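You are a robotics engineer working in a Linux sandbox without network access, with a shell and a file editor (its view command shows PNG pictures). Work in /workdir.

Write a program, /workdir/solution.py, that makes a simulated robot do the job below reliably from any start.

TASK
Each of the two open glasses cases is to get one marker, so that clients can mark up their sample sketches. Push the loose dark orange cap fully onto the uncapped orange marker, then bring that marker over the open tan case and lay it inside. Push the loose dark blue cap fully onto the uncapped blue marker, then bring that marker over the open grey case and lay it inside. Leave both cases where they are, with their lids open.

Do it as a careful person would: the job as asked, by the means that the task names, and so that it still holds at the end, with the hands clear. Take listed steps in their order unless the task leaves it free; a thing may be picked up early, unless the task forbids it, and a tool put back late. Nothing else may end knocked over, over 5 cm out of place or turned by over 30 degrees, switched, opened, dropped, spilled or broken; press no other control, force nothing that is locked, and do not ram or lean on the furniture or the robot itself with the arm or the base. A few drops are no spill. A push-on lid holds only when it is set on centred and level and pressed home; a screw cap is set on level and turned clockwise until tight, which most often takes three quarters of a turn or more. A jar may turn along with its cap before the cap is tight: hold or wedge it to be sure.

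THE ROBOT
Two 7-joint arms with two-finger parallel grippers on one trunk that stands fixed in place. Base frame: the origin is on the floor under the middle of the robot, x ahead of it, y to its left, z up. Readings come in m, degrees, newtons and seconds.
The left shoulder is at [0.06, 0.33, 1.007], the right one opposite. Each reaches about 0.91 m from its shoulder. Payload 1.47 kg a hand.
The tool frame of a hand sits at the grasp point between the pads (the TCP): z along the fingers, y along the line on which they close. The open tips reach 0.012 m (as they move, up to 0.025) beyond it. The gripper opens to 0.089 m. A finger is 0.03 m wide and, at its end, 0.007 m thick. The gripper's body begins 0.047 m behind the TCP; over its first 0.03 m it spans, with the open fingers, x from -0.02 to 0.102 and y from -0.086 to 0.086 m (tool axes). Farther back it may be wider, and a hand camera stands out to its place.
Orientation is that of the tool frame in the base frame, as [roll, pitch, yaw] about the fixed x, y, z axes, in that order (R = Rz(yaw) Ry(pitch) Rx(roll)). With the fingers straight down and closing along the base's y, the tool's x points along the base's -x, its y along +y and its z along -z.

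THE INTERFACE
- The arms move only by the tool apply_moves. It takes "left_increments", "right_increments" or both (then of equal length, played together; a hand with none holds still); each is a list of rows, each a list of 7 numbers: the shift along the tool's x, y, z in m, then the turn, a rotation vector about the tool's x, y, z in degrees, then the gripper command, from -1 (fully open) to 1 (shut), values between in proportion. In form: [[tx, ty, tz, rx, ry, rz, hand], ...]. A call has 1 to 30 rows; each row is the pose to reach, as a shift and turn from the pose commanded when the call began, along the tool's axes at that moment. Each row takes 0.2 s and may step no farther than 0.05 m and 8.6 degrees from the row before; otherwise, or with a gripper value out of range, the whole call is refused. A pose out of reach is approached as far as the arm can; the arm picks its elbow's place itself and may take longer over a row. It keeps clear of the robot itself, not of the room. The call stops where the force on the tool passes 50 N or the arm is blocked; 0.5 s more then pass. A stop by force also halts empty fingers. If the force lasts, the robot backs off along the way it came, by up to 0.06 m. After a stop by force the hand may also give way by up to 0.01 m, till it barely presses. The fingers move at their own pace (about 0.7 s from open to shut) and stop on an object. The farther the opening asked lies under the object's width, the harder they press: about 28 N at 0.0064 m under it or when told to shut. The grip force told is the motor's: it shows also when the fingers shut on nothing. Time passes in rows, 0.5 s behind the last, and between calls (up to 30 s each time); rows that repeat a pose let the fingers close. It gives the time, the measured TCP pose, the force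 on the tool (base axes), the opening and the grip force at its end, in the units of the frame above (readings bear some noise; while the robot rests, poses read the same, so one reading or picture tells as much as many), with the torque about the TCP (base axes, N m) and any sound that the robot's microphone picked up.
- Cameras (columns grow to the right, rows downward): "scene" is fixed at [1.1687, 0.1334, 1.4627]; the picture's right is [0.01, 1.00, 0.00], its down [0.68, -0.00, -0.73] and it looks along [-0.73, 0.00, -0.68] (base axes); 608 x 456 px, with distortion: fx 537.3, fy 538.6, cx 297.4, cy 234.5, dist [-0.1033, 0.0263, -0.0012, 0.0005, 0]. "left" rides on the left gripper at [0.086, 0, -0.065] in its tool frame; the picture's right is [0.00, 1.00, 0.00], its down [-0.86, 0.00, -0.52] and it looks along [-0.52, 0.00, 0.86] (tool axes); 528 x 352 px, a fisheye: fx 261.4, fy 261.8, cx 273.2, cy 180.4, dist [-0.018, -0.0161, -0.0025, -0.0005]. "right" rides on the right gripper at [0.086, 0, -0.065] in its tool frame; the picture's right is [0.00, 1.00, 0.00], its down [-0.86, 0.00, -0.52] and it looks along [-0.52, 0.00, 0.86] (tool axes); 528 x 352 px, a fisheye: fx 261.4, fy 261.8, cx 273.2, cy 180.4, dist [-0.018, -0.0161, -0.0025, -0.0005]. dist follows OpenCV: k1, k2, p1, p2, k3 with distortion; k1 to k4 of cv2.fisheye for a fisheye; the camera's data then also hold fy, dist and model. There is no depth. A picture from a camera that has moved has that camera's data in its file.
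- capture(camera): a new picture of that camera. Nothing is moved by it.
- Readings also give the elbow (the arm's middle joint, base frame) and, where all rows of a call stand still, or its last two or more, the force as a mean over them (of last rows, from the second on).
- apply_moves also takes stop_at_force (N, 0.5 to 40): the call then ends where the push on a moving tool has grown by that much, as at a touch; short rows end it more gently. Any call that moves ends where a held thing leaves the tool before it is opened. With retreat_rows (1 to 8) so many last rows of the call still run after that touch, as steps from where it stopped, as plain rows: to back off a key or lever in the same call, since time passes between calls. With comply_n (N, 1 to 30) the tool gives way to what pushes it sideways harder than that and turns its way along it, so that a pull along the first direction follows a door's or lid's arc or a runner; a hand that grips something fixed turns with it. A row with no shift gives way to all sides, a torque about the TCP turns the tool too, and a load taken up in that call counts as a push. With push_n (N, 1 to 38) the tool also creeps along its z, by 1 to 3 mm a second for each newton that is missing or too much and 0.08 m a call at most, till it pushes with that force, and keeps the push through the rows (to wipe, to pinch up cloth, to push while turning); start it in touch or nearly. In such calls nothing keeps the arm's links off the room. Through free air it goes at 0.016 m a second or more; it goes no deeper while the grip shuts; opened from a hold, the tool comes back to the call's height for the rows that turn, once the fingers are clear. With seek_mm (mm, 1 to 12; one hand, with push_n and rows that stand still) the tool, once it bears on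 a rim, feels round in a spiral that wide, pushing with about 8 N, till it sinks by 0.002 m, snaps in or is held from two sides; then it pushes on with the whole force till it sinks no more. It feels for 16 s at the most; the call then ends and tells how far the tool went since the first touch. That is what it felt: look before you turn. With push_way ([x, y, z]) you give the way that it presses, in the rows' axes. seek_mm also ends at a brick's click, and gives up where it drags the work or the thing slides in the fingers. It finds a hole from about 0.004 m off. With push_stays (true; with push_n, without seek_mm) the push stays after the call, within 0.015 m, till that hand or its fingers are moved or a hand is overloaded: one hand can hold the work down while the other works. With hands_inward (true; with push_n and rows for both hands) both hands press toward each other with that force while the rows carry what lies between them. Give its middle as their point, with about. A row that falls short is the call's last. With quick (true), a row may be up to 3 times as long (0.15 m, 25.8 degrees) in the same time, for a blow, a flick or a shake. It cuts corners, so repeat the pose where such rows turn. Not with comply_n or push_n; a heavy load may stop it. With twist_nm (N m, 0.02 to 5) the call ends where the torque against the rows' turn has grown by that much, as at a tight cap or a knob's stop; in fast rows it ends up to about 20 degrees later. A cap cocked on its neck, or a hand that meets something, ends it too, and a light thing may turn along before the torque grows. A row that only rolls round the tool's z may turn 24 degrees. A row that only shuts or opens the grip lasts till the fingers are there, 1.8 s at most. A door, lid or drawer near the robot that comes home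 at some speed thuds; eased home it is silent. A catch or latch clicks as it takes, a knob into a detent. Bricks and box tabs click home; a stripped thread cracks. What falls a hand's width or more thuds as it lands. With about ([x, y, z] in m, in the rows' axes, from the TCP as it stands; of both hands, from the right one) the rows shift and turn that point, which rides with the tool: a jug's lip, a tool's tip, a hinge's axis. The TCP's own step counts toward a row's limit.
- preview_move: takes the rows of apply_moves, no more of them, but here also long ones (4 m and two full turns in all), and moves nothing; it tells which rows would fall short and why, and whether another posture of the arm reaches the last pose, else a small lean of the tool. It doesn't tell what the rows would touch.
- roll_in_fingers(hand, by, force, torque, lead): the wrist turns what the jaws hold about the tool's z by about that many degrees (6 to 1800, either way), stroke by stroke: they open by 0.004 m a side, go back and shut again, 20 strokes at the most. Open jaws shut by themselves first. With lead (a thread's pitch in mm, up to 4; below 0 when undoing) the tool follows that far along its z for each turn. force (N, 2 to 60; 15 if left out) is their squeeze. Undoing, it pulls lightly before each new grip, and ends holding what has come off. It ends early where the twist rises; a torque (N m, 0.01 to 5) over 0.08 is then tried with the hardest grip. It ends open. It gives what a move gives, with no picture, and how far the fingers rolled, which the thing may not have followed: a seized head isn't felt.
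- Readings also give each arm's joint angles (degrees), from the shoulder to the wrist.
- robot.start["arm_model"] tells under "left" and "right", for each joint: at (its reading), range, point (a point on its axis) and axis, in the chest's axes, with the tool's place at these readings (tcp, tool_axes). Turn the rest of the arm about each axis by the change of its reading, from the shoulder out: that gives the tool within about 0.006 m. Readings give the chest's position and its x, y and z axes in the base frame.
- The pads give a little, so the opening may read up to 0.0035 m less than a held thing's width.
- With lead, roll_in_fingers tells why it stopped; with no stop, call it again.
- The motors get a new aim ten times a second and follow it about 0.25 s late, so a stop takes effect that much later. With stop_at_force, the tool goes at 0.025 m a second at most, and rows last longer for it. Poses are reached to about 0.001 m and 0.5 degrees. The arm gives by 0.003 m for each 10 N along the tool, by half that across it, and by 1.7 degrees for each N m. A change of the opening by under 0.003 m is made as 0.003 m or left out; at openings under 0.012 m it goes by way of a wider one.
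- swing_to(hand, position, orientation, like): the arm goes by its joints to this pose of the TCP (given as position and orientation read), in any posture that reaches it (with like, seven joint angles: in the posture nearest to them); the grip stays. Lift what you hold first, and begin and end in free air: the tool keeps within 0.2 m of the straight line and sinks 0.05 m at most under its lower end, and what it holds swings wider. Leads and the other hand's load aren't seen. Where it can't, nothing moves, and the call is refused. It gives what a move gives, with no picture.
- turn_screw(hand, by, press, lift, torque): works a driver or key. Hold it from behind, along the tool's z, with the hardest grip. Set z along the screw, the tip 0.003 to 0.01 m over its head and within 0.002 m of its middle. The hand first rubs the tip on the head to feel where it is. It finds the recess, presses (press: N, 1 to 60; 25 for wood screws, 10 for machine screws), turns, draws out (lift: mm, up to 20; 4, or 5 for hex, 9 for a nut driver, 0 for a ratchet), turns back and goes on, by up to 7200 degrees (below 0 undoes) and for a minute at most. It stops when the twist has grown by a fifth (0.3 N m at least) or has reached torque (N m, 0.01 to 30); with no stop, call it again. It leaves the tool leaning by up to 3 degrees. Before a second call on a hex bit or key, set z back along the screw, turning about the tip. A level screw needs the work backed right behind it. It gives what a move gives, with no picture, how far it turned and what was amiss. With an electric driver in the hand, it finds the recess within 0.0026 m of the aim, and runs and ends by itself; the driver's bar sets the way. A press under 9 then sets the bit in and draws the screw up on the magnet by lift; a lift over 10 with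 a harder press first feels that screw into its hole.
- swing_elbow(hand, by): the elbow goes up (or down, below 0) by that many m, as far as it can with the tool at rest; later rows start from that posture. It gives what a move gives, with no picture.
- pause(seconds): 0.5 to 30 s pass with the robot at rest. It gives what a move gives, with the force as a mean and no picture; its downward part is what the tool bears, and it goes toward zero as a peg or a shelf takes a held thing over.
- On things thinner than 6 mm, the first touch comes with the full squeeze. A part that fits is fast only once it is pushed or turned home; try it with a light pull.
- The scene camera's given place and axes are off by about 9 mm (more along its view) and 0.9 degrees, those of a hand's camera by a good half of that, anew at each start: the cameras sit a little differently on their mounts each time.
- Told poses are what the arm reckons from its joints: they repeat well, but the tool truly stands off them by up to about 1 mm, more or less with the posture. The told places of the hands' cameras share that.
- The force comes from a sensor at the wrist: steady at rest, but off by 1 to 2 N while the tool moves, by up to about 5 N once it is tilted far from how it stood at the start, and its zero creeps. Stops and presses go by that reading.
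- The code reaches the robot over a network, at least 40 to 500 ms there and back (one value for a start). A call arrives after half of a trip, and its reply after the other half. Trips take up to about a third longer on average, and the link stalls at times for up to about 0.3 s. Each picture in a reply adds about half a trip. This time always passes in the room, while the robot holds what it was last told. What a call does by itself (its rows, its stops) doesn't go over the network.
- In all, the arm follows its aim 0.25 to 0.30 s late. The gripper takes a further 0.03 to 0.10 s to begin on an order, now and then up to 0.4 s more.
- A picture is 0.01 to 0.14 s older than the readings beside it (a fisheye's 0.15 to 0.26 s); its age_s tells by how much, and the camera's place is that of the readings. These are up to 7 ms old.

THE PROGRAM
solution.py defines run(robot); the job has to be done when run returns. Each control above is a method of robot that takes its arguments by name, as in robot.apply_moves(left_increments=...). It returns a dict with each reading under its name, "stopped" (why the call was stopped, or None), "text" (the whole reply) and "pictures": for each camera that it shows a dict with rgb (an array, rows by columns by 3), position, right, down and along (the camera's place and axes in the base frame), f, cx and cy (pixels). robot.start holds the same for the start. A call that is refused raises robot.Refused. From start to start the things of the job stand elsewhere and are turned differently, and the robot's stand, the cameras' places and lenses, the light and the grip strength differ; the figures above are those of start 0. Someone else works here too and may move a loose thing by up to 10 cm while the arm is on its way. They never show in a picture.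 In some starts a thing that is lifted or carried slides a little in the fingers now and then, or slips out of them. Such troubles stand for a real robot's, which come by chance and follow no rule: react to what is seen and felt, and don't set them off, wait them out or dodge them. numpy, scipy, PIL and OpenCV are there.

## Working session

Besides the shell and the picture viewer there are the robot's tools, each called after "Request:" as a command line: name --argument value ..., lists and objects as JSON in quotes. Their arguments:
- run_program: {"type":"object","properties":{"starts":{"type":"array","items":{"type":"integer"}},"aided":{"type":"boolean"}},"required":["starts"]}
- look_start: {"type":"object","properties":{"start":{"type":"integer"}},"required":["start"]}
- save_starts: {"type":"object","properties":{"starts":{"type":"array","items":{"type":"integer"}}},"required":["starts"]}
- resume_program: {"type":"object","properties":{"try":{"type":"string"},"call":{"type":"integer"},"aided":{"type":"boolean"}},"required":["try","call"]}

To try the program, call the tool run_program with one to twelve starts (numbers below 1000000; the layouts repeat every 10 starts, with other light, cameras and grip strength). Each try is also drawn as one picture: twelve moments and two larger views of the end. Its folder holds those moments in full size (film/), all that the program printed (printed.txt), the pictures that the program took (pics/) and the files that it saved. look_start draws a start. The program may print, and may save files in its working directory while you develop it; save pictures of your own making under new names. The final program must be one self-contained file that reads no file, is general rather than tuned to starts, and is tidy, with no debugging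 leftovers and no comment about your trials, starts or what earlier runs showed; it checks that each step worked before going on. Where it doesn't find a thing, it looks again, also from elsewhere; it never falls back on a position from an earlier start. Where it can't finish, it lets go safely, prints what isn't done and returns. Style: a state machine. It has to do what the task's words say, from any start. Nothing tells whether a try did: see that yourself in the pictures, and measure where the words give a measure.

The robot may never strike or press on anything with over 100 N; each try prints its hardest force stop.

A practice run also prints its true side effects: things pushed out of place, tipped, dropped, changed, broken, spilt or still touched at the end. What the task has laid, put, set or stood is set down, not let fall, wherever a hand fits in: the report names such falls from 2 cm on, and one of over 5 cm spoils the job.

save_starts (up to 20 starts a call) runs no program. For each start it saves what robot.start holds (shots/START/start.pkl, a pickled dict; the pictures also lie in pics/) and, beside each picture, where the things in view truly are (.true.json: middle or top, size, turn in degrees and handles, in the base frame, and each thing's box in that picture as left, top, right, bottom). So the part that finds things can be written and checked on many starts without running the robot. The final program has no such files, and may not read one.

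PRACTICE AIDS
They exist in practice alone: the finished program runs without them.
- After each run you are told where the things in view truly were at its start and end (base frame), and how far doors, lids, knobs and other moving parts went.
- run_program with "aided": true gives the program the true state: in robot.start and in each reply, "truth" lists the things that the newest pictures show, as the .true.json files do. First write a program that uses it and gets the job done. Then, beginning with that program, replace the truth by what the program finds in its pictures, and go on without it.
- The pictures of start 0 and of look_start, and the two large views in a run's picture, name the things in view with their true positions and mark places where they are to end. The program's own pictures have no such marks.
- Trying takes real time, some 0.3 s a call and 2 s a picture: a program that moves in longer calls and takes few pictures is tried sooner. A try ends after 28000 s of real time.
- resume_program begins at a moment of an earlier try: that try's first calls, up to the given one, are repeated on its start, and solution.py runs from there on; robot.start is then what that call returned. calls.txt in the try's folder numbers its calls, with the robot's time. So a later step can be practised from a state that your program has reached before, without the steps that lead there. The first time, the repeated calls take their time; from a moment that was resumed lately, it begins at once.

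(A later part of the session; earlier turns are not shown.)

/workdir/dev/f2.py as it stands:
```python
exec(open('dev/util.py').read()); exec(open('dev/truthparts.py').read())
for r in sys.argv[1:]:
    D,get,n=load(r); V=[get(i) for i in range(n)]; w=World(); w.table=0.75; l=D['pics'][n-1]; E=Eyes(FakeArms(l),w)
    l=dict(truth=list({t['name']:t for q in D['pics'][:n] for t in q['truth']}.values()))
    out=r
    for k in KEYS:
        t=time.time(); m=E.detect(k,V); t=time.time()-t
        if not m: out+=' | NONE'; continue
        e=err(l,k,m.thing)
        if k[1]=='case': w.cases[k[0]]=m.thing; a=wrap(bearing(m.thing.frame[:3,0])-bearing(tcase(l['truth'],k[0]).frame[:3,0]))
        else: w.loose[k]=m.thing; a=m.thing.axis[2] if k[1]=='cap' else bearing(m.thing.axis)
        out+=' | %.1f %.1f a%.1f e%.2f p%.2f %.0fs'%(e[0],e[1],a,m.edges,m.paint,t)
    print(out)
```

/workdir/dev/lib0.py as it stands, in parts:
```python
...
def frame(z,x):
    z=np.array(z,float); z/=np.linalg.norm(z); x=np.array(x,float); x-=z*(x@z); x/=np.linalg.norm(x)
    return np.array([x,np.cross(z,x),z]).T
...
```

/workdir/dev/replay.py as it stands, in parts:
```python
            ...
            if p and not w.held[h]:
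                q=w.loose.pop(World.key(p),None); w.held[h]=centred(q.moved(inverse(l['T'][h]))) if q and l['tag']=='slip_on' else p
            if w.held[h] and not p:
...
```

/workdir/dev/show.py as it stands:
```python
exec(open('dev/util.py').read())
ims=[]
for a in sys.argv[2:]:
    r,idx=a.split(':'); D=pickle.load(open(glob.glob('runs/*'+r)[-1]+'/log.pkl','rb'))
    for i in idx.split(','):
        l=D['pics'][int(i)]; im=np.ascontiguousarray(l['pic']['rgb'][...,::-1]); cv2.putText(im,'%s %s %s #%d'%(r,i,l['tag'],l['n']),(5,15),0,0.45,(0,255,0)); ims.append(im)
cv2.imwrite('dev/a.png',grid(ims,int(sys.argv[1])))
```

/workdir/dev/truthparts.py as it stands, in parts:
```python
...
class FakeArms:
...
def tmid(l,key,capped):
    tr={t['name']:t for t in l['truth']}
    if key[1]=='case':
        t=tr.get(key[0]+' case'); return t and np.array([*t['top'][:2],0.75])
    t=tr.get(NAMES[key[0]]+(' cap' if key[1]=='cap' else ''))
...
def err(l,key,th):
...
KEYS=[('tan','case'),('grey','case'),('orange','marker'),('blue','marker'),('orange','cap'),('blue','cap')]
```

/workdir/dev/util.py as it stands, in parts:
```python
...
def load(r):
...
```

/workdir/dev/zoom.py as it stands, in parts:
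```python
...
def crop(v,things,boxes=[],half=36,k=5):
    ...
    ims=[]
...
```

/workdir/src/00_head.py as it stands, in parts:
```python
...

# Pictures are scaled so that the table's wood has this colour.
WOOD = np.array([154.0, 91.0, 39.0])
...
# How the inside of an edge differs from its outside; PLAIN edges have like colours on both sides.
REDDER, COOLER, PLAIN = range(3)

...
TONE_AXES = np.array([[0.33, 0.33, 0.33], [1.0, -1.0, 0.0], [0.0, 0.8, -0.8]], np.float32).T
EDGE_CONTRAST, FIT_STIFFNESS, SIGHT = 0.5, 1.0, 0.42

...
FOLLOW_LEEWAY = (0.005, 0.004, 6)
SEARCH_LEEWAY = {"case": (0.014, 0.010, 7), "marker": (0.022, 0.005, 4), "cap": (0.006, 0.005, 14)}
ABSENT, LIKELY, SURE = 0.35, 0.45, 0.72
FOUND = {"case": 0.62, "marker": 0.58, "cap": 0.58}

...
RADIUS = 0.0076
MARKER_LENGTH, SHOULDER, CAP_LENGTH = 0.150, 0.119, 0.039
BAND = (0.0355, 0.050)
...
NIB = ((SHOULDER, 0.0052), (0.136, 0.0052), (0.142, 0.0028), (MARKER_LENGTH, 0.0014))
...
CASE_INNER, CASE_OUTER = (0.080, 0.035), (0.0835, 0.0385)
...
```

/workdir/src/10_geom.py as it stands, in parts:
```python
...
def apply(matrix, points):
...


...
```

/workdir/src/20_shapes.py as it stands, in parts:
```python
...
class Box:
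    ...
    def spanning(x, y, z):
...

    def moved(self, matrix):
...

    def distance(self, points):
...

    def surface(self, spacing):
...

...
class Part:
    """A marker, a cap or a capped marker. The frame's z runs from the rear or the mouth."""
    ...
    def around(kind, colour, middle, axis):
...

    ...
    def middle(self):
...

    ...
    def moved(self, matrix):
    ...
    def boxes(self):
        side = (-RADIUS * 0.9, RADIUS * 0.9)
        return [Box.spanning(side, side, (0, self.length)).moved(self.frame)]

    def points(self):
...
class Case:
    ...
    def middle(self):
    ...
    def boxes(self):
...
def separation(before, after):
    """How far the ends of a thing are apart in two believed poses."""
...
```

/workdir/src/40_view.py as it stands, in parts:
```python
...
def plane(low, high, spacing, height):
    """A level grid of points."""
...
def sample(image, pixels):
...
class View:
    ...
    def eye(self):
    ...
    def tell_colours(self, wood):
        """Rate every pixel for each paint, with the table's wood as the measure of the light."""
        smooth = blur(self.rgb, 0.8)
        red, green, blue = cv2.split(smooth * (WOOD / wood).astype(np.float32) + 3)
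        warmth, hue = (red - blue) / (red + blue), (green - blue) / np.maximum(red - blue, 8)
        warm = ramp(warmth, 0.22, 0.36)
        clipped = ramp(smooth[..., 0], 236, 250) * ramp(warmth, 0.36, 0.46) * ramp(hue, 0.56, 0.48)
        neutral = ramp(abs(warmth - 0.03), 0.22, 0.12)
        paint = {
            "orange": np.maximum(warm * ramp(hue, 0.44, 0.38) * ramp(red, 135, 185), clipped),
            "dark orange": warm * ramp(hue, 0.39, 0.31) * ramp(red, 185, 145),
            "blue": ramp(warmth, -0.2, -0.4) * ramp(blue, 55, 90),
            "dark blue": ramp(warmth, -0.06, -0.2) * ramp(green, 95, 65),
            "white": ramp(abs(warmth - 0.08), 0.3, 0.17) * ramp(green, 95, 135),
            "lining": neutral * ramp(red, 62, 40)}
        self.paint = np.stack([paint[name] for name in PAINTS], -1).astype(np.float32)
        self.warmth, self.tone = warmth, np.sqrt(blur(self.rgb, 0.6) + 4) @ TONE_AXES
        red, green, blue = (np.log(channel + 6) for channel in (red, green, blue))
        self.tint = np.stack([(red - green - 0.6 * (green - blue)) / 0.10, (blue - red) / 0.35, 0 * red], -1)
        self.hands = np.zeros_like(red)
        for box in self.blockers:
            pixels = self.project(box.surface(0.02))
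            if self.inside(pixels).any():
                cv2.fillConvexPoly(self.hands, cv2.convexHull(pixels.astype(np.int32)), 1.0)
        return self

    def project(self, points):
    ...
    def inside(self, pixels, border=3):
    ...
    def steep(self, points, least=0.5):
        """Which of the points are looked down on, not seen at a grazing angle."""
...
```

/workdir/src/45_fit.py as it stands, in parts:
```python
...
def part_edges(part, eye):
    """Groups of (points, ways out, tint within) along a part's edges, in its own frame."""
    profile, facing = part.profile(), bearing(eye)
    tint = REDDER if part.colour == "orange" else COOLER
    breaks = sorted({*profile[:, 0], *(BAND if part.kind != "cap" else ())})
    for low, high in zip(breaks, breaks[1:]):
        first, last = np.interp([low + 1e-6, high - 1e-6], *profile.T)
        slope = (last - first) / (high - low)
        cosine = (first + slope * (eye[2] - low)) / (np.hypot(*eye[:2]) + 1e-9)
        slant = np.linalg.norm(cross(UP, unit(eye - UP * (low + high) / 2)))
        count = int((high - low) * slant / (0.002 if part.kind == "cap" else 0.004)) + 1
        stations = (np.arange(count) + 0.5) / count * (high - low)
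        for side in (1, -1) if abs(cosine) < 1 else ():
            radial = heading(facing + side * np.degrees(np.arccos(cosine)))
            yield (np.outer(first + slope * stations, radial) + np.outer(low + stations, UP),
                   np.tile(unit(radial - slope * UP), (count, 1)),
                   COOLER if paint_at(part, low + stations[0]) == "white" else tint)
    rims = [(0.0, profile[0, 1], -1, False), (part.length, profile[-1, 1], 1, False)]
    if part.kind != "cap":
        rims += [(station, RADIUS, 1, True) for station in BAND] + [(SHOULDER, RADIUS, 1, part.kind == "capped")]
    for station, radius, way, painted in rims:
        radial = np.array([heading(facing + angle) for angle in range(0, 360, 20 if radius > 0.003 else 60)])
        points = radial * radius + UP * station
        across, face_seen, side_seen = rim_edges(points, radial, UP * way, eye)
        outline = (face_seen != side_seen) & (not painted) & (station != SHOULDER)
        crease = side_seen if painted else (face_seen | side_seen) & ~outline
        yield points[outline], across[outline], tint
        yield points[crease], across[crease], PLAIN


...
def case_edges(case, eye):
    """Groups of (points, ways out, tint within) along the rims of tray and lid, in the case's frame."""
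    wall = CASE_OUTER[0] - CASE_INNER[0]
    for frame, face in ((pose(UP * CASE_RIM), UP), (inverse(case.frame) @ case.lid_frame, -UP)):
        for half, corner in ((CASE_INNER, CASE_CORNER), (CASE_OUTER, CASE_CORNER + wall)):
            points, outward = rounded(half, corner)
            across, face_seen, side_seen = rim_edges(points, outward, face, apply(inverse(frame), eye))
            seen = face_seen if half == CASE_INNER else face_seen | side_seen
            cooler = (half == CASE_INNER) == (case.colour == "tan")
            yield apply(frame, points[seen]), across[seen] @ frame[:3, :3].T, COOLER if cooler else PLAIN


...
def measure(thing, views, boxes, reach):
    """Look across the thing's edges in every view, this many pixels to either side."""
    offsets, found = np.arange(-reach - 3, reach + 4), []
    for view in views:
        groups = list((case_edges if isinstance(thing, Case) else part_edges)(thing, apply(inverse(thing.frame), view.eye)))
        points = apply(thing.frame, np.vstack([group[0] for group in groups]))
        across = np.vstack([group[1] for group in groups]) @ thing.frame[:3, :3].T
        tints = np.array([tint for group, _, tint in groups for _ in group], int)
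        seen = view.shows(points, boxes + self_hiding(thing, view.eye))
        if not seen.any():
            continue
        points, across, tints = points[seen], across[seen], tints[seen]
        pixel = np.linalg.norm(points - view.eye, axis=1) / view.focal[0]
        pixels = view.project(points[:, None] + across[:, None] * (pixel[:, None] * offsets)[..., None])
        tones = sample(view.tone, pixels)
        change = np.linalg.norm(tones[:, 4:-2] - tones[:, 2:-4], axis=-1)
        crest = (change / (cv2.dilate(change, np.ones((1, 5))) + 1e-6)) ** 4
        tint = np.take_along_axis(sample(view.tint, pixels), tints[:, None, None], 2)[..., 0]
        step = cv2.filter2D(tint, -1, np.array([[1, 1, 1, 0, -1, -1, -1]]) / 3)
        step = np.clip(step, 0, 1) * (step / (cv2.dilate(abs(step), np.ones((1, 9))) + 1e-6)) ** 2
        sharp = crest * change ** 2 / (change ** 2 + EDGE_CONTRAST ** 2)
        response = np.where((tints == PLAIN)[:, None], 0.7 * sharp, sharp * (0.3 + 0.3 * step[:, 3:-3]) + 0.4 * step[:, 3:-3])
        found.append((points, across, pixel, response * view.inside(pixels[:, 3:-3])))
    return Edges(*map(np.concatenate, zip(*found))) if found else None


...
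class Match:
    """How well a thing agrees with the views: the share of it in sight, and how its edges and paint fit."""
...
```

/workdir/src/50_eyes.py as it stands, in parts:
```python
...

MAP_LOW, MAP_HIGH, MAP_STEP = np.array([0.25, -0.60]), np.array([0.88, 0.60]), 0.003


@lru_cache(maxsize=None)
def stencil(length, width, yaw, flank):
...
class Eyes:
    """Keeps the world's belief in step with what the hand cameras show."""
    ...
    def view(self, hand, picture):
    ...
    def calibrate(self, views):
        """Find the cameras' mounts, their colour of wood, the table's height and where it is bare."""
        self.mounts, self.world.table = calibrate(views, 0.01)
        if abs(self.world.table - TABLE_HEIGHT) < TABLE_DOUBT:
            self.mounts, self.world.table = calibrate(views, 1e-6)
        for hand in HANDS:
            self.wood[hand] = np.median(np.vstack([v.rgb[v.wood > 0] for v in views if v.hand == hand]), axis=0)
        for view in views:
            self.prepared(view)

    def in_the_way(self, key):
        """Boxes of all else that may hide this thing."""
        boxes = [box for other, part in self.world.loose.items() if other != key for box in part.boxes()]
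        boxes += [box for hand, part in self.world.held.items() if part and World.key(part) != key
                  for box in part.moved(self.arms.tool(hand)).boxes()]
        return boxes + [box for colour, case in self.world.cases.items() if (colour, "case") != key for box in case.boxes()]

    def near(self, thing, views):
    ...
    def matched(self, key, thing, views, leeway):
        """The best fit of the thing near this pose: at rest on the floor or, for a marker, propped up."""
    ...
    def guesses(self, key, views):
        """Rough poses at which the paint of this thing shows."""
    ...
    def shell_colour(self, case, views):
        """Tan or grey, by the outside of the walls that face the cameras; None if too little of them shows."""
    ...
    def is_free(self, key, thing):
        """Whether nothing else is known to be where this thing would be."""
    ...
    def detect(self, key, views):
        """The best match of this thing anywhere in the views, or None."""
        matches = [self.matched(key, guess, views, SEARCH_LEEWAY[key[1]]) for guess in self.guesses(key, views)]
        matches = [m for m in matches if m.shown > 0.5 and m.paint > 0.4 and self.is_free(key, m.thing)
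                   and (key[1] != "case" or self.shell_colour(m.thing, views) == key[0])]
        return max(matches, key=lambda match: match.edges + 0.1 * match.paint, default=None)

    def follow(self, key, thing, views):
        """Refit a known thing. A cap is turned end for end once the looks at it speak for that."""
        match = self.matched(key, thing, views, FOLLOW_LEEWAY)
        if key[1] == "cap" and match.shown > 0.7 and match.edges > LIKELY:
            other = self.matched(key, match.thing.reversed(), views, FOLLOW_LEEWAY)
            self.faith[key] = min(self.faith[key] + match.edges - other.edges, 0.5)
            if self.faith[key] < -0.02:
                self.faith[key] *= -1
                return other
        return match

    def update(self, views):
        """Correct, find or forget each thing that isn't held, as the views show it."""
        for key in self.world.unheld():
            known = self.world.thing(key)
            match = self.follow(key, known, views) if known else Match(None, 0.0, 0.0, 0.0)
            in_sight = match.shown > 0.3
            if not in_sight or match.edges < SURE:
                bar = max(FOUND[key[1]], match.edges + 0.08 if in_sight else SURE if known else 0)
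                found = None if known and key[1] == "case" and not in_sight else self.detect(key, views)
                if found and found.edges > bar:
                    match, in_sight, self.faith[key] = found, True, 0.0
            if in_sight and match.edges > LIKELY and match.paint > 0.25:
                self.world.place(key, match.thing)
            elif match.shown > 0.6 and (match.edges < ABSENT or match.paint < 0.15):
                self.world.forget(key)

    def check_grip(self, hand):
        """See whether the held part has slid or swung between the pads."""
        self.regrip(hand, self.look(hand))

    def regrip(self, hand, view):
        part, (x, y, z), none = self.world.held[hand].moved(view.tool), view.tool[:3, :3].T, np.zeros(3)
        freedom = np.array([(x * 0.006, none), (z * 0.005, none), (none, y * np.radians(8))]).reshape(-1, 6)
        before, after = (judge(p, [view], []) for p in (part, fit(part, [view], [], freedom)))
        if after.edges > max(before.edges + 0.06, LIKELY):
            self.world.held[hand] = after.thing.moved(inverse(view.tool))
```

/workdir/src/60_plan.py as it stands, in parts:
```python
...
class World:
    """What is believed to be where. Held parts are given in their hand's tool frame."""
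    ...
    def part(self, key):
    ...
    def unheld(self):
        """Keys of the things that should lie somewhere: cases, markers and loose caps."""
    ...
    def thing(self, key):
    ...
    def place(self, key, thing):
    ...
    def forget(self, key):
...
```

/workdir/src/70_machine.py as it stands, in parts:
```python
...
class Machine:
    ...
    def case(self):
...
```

```bash
cd /workdir && python3 dev/show.py 3 012_start30:31,35 011_start25:28,56 012_start28:8 012_start27:20 012_start33:8 012_start26:67 012_start27:62 && python3 - <<'E'
exec(open('dev/util.py').read()); exec(open('dev/truthparts.py').read())
for r in ('012_start26','012_start30','012_start33'):
    D,get,n=load(r); V=[get(i) for i in range(n)]; w=World(); w.table=0.75; l=D['pics'][n-1]; E=Eyes(FakeArms(l),w)
    l=dict(truth=list({t['name']:t for q in D['pics'][:n] for t in q['truth']}.values()))
    for k in KEYS[:2]:
        ms=sorted([E.matched(k,g,V,SEARCH_LEEWAY['case']) for g in E.guesses(k,V)],key=lambda m:-m.edges)[:4]
        print(r,k,[('%.0f'%np.linalg.norm(err(l,k,m.thing)),'%.2f %.2f'%(m.edges,m.paint),E.shell_colour(m.thing,V)) for m in ms])
E
```

```text
012_start26 ('tan', 'case') [('2', '0.59 1.00', 'tan'), ('2', '0.59 1.00', 'tan'), ('2', '0.58 1.00', 'tan'), ('449', '0.51 0.97', 'grey')]
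012_start26 ('grey', 'case') [('450', '0.56 1.00', 'tan'), ('450', '0.55 1.00', 'tan'), ('450', '0.55 1.00', 'tan'), ('2', '0.53 0.98', 'grey')]
012_start30 ('tan', 'case') [('3', '0.58 1.00', 'tan'), ('3', '0.58 1.00', 'tan'), ('3', '0.58 1.00', 'tan'), ('539', '0.53 1.00', 'grey')]
012_start30 ('grey', 'case') [('539', '0.58 1.00', 'tan'), ('540', '0.58 1.00', 'tan'), ('539', '0.58 1.00', 'tan'), ('2', '0.53 0.99', 'grey')]
012_start33 ('tan', 'case') [('3', '0.55 0.94', 'tan'), ('3', '0.54 0.94', 'tan'), ('2', '0.54 0.94', 'tan'), ('414', '0.50 1.00', 'grey')]
012_start33 ('grey', 'case') [('0', '0.55 1.00', 'grey'), ('412', '0.55 0.94', 'tan'), ('412', '0.54 0.94', 'tan'), ('412', '0.54 0.94', 'tan')]
```

View /workdir/dev/a.png

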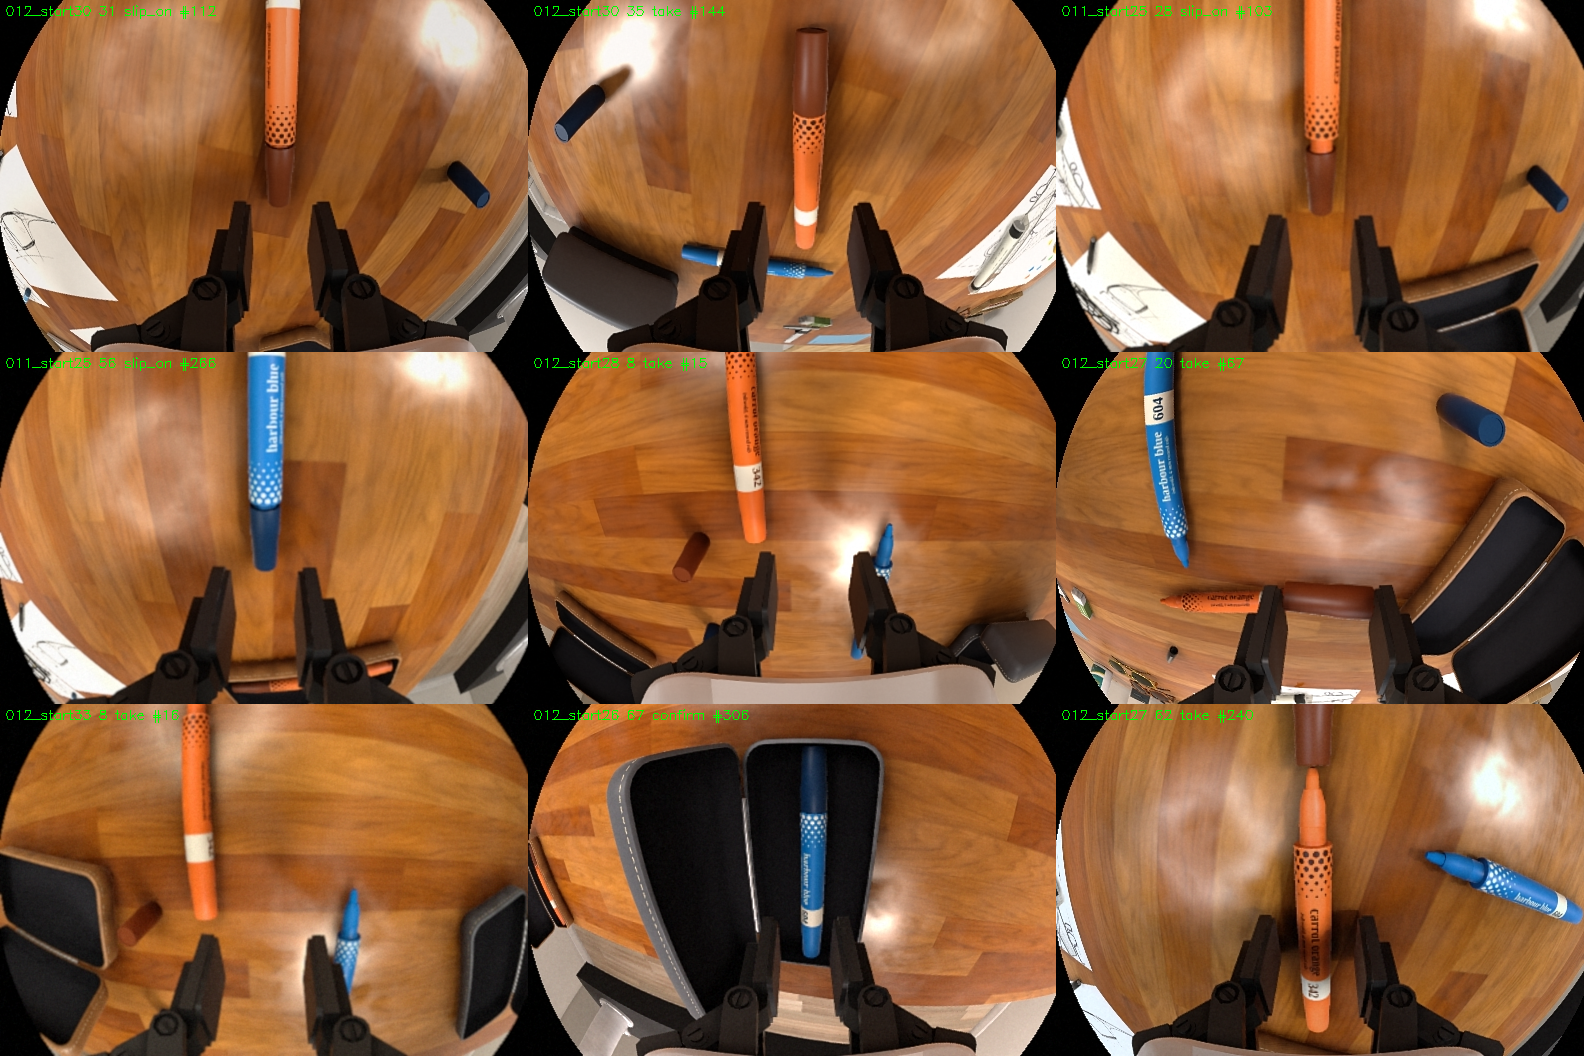

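```bash
cd /workdir && python3 - <<'E'
p='/workdir/src/00_head.py'; s=open(p).read()
s=s.replace("REDDER, COOLER, PLAIN = range(3)","REDDER, COOLER, LIGHTER, PLAIN = range(4)").replace("0.5, 1.0, 0.42","0.5, 1.8, 0.42").replace('"case": 0.62','"case": 0.58')
open(p,'w').write(s)
p='/workdir/src/40_view.py'; s=open(p).read()
s=s.replace("(blue - red) / 0.35, 0 * red]","(blue - red) / 0.35, green / 0.3, 0 * red]")
open(p,'w').write(s)
p='/workdir/src/45_fit.py'; s=open(p).read()
s=s.replace('''        rims += [(station, RADIUS, 1, True) for station in BAND] + [(SHOULDER, RADIUS, 1, part.kind == "capped")]
''','''        rims += [(BAND[0], RADIUS, -1, True), (BAND[1], RADIUS, 1, True), (SHOULDER, RADIUS, 1, part.kind == "capped")]
''')
s=s.replace('''        yield points[crease], across[crease], PLAIN
''','''        if painted:
            across *= np.sign(across[:, 2:] * way)
        yield points[crease], across[crease], LIGHTER if painted else PLAIN
''')
s=s.replace('''            seen = face_seen if half == CASE_INNER else face_seen | side_seen
            cooler = (half == CASE_INNER) == (case.colour == "tan")
            yield apply(frame, points[seen]), across[seen] @ frame[:3, :3].T, COOLER if cooler else PLAIN
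''','''            seen, way, tint = (face_seen, -1, LIGHTER) if half == CASE_INNER else (face_seen | side_seen, 1, PLAIN)
            yield apply(frame, points[seen]), way * across[seen] @ frame[:3, :3].T, tint
''')
s=s.replace("0.7 * sharp, sharp","0.8 * sharp, sharp")
open(p,'w').write(s)
p='/workdir/src/50_eyes.py'; s=open(p).read()
s=s.replace('''        return boxes + [box for colour, case in self.world.cases.items() if (colour, "case") != key for box in case.boxes()]
''','''        boxes = [Box(box.frame, box.half - (0.001, 0.001, 0.003)) for box in boxes]
        return boxes + [box for colour, case in self.world.cases.items() if (colour, "case") != key for box in case.boxes()]
''')
i,j=s.index('    def update('),s.index('    def check_grip')
s=s[:i]+'''    def doubt(self, thing, views):
        """How far off the best of these views may put a thing."""
        return min(0.012 * np.sum((thing.middle - view.eye) ** 2) / (view.eye[2] - self.world.table) for view in views)

    def update(self, views):
        """Correct, find or forget each thing that isn't held, as the views show it."""
        for key in self.world.unheld():
            known = self.world.thing(key)
            match = self.follow(key, known, views) if known else Match(None, 0.0, 0.0, 0.0)
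            absent = match.shown > 0.6 and (match.edges < ABSENT or match.paint < 0.15)
            if not known or (key[1] != "case" or absent) and (match.shown < 0.3 or match.edges < SURE):
                found = self.detect(key, views)
                if found and self.outdoes(key, found, match, absent or not known):
                    match, absent, self.faith[key] = found, False, 0.0
            if absent:
                self.world.forget(key)
            elif match.shown > 0.3 and match.edges > LIKELY and match.paint > 0.25:
                doubt = self.doubt(match.thing, views) * (1 if match.shown > 0.45 else 2)
                if not known or doubt < 0.003 or separation(known, match.thing) > 2 * doubt:
                    self.world.place(key, match.thing)

    @staticmethod
    def outdoes(key, found, followed, lost):
        """Whether a thing found afresh is to be believed rather than the one followed."""
        if lost or (followed.shown > 0.3 and followed.edges < LIKELY):
            return found.edges > FOUND[key[1]]
        return found.shown > 0.8 and found.edges > (max(followed.edges + 0.08, FOUND[key[1]]) if followed.shown > 0.3 else SURE)

'''+s[j:]
s=s.replace('''        if after.edges > max(before.edges + 0.06, LIKELY):
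''','''        if after.edges > max(before.edges + 0.1, LIKELY) and separation(part, after.thing) > (0.004 if part.kind == "cap" else 0.002):
''')
open(p,'w').write(s)
E
sed -i "s/w.held\[h\]=centred(q.moved(inverse(l\['T'\]\[h\]))) if q and l\['tag'\]=='slip_on' else p/w.held[h]=p/" dev/replay.py
export OMP_NUM_THREADS=1 OPENBLAS_NUM_THREADS=1; python3 dev/replay.py 012_start{26,27,28} & python3 dev/replay.py 012_start{30,32,33} 011_start25; wait; python3 dev/f2.py 009_start2{1,3,4} 012_start{26,27,28,30,32,33}
```

```text
012_start26 0.7s/pic err [0.7 1.2] 
012_start27 0.8s/pic err [0.8 1.4] 20 o cap none; 24 o cap off 53; 25 o cap none; 31 o cap off 52; 32 o cap none; 37 o cap ok; 49 o cap ok flipped; 50 o cap ok; 60 o cap ok flipped; 61 o cap ok; 68 grip cap [0 0 1]->[ 0 -1 -1]
012_start28 0.7s/pic err [0.7 1.7] 29 o marker off 13; 33 o marker ok; 59 b cap off 14
012_start30 0.8s/pic err [1.9 3.6] 11 o marker off 4; 12 b marker off 4; 13 grip marker [ 1 -1  0]->[ 0 -1  2]; 13 b marker ok; 16 o marker ok; 20 o marker off 6; 20 o cap off 5; 21 o cap ok; 28 o marker off 4; 31 o marker ok; 37 grip capped [-1  1  0]->[ 0 -1  2]
012_start32 0.9s/pic err [1.  1.4] 
012_start33 0.8s/pic err [1.2 2.1] 59 b marker off 6; 63 b marker ok
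011_start25 0.8s/pic err [0.9 1.4] 28 o marker off 6; 31 o marker ok; 45 b cap ok flipped; 46 b cap ok
009_start21 | -1.5 -0.2 a0.2 e0.74 p0.96 1s | -0.2 1.4 a0.2 e0.76 p1.00 1s | -0.1 -0.4 a-0.1 e0.74 p0.91 1s | -0.2 -0.4 a0.1 e0.89 p0.87 2s | -0.2 0.1 a1.0 e0.75 p1.00 1s | -0.0 0.2 a1.0 e0.77 p0.82 1s
009_start23 | -1.3 0.8 a0.1 e0.73 p0.94 1s | 1.2 -1.2 a-0.0 e0.72 p1.00 1s | -0.3 0.4 a-0.1 e0.71 p0.87 1s | -0.6 0.3 a0.1 e0.87 p0.82 2s | -0.0 0.9 a1.0 e0.73 p1.00 1s | 0.1 1.1 a1.0 e0.79 p0.78 1s
009_start24 | -0.1 -1.0 a-0.1 e0.70 p0.88 1s | 0.5 0.9 a-0.0 e0.77 p0.99 1s | -0.4 0.4 a-0.3 e0.70 p0.88 1s | -0.7 0.6 a-0.1 e0.84 p0.84 1s | -0.1 0.5 a1.0 e0.75 p1.00 1s | -0.0 -0.0 a1.0 e0.77 p0.82 1s
012_start26 | 0.8 0.1 a-0.0 e0.75 p1.00 1s | 0.8 1.5 a0.2 e0.75 p0.98 1s | 0.2 -0.5 a-0.0 e0.70 p0.87 1s | -0.1 -0.2 a0.1 e0.85 p0.85 2s | 0.1 0.1 a1.0 e0.79 p1.00 1s | 0.4 -0.0 a1.0 e0.78 p0.78 0s
012_start27 | -0.1 2.0 a0.2 e0.74 p0.95 1s | 2.1 0.6 a0.2 e0.76 p0.99 1s | 0.4 0.3 a-0.2 e0.72 p0.86 1s | 0.5 0.5 a0.1 e0.86 p0.87 2s | 0.4 0.1 a1.0 e0.74 p0.96 1s | 0.5 0.1 a1.0 e0.79 p0.84 1s
012_start28 | -0.7 1.1 a0.5 e0.75 p0.99 1s | 1.0 0.3 a0.3 e0.73 p1.00 1s | 0.0 -0.1 a-0.5 e0.67 p0.87 2s | -0.1 0.0 a-0.1 e0.82 p0.82 2s | 0.6 0.2 a1.0 e0.79 p0.99 1s | -0.3 -0.6 a1.0 e0.71 p0.74 1s
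012_start30 | 2.5 -1.0 a-0.1 e0.76 p1.00 1s | 1.4 1.5 a-0.6 e0.74 p0.99 1s | -0.2 -2.4 a-0.4 e0.72 p0.74 1s | -0.4 0.2 a-0.4 e0.82 p0.79 2s | 0.4 -1.9 a1.0 e0.76 p1.00 1s | 0.6 -0.7 a1.0 e0.74 p0.83 1s
012_start32 | 1.6 -0.3 a-0.1 e0.76 p0.96 1s | 0.2 1.5 a0.4 e0.76 p1.00 1s | -0.1 -0.4 a-0.3 e0.69 p0.85 1s | -0.2 -0.2 a-0.2 e0.86 p0.79 1s | 0.0 -0.9 a1.0 e0.72 p1.00 1s | 0.1 0.2 a1.0 e0.76 p0.70 1s
012_start33 | -0.8 -0.7 a0.2 e0.75 p0.94 1s | 0.2 -2.4 a-0.3 e0.73 p1.00 1s | 0.6 -1.2 a-0.2 e0.70 p0.81 1s | 0.2 -0.6 a-0.1 e0.84 p0.82 2s | 0.9 -0.8 a1.0 e0.71 p1.00 1s | 0.9 -0.5 a1.0 e0.79 p0.78 1s
```

```bash
cd /workdir && cat > dev/z3.py <<'E'
__name__='x'; exec(open('dev/zoom.py').read())
ims=[]
for a in sys.argv[1:]:
    r,i,c=a.split(':'); D,get,_=load(r); l=D['pics'][int(i)]; v=get(int(i)); w=World(); w.table=0.75; E=Eyes(FakeArms(l),w)
    t=tmid(l,(c,'cap'),0); m=tmid(l,(c,'marker'),0); w.loose={(c,'marker'):Part.around('marker',c,m,t-m),(c,'cap'):Part.around('cap',c,t,t-m)}; k=(c,'marker')
    f=E.matched(k,w.loose[k],[v],FOLLOW_LEEWAY); g=E.matched((c,'cap'),w.loose[c,'cap'],[v],FOLLOW_LEEWAY); print(a,np.linalg.norm(t-m),err(l,k,f.thing),f.shown,f.edges,err(l,(c,'cap'),g.thing),g.shown,g.edges); ims.append(crop(v,[g.thing,f.thing],half=64,k=3))
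cv2.imwrite('dev/a.png',np.hstack(ims))
E
python3 dev/z3.py 012_start28:29:orange 011_start25:28:orange 012_start28:59:blue 012_start28:60:blue
```

```text
012_start28:29:orange 0.07700649323271383 [-0.3173  0.1806 -0.4   ] 0.6666666666666666 0.691202682706545 [-0.5778 -0.8115 -0.1   ] 0.625 0.7386538427929545
011_start25:28:orange 0.07101408311032398 [-1.0164  0.17   -0.4   ] 0.625 0.6220929249789979 [-0.6438 -0.6118 -0.1   ] 0.4375 0.7465315486933735
012_start28:59:blue 0.06501538279515087 [-0.3293 -0.4968 -0.4   ] 0.75 0.8159955596923828 [-0.6905  0.2508 -0.1   ] 0.25 0.9166656086521764
012_start28:60:blue 0.06501538279515087 [ 0.   0.  -0.4] 0.0 0.0 [ 0.  -0.  -0.1] 0.0 0.0
```

View /workdir/dev/a.png

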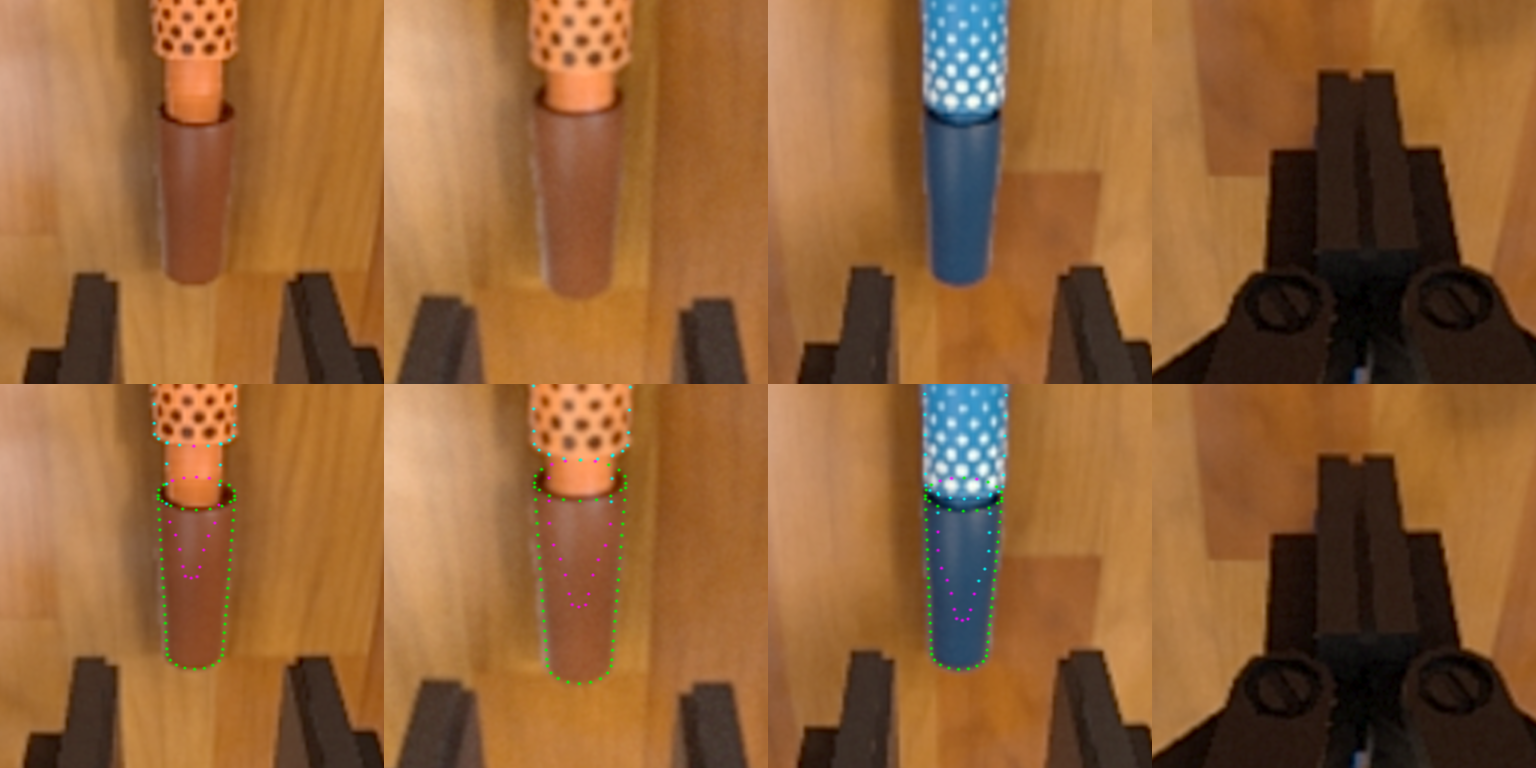

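```bash
cd /workdir && python3 - <<'E'
p='/workdir/src/20_shapes.py'; s=open(p).read()
s=s.replace('''        side = (-RADIUS * 0.9, RADIUS * 0.9)
        return [Box.spanning(side, side, (0, self.length)).moved(self.frame)]
''','''        pieces = [(RADIUS, 0, SHOULDER), (NIB[0][1], SHOULDER, self.length)] if self.kind == "marker" else [(RADIUS, 0, self.length)]
        return [Box.spanning((-0.9 * r, 0.9 * r), (-0.9 * r, 0.9 * r), ends).moved(self.frame) for r, *ends in pieces]
''')
open(p,'w').write(s)

p='/workdir/src/50_eyes.py'; s=open(p).read()
s=s.replace('''MAP_LOW, MAP_HIGH, MAP_STEP = np.array([0.25, -0.60]), np.array([0.88, 0.60]), 0.003


''','')
s=s.replace('''        match = self.matched(key, thing, views, FOLLOW_LEEWAY)
''','''        match = self.matched(key, thing, views, FOLLOW_LEEWAY)
        if key[1] == "marker" and match.shown > 0.3:
            wide = self.matched(key, thing, views, SEARCH_LEEWAY["marker"])
            return wide if wide.edges > match.edges + 0.04 and wide.shown > match.shown - 0.15 else match
''')
s=s.replace('''m.paint > 0.4 and self.is_free(key, m.thing)
''','''m.paint > 0.4 and m.thing.middle[0] < MAP_HIGH[0]
                   and self.is_free(key, m.thing)
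''')
s=s.replace('''        """Find the cameras' mounts, their colour of wood, the table's height and where it is bare."""''','''        """Find the cameras' mounts, their colour of wood and the table's height."""''')
s=s.replace('''    def in_the_way(''','''    def map_table(self, views):
        """Note how far each point of the table is from its edge and from any strange thing on it."""
        grid = plane(MAP_LOW, MAP_HIGH, MAP_STEP, self.world.table)
        bare = np.zeros(grid.shape[:2], bool)
        for view in views:
            pixels = view.project(grid)
            bare |= view.inside(pixels) & view.steep(grid, 0.3) & (sample(view.wood, pixels) > 0.5)
        for thing in (*self.world.cases.values(), *self.world.loose.values()):
            for box in thing.boxes():
                bare |= box.distance(grid) < (0.04 if isinstance(thing, Case) else 0.02)
        bare = cv2.medianBlur(bare.astype(np.uint8), 5)
        self.world.space = cv2.distanceTransform(bare, cv2.DIST_L2, 5) * MAP_STEP

    def in_the_way(''')
open(p,'w').write(s)

p='/workdir/src/00_head.py'; s=open(p).read()
s=s.replace('''# Pictures are scaled''','''# The part of the table that is searched, and the size of a cell in maps of it.
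MAP_LOW, MAP_HIGH, MAP_STEP = np.array([0.25, -0.60]), np.array([0.88, 0.60]), 0.003

# Pictures are scaled''')
open(p,'w').write(s)
E
cat > dev/bare.py <<'E'
exec(open('dev/util.py').read()); exec(open('dev/truthparts.py').read())
ims=[]
for r in sys.argv[1:]:
    D,get,n=load(r); V=[get(i) for i in range(n)]; w=World(); w.table=0.75; E=Eyes(FakeArms(D['pics'][n-1]),w); E.update(V); E.map_table(V)
    im=np.stack([(w.space>0)*120,(w.space>0.04)*200,(w.space>0.06)*255],-1).astype(np.uint8)
    for th in (*w.cases.values(),*w.loose.values()):
        for b in th.boxes():
            for p in b.surface(0.01): cv2.circle(im,tuple(((p[:2]-MAP_LOW)/MAP_STEP)[::-1].astype(int).tolist()),0,(0,0,0))
    ims.append(im[::-1,::-1])
cv2.imwrite('dev/a.png',grid(ims,3))
E
python3 dev/bare.py 009_start2{1,3,4} 012_start{26,27,28,30,32,33}
```

```text
(no output)
```

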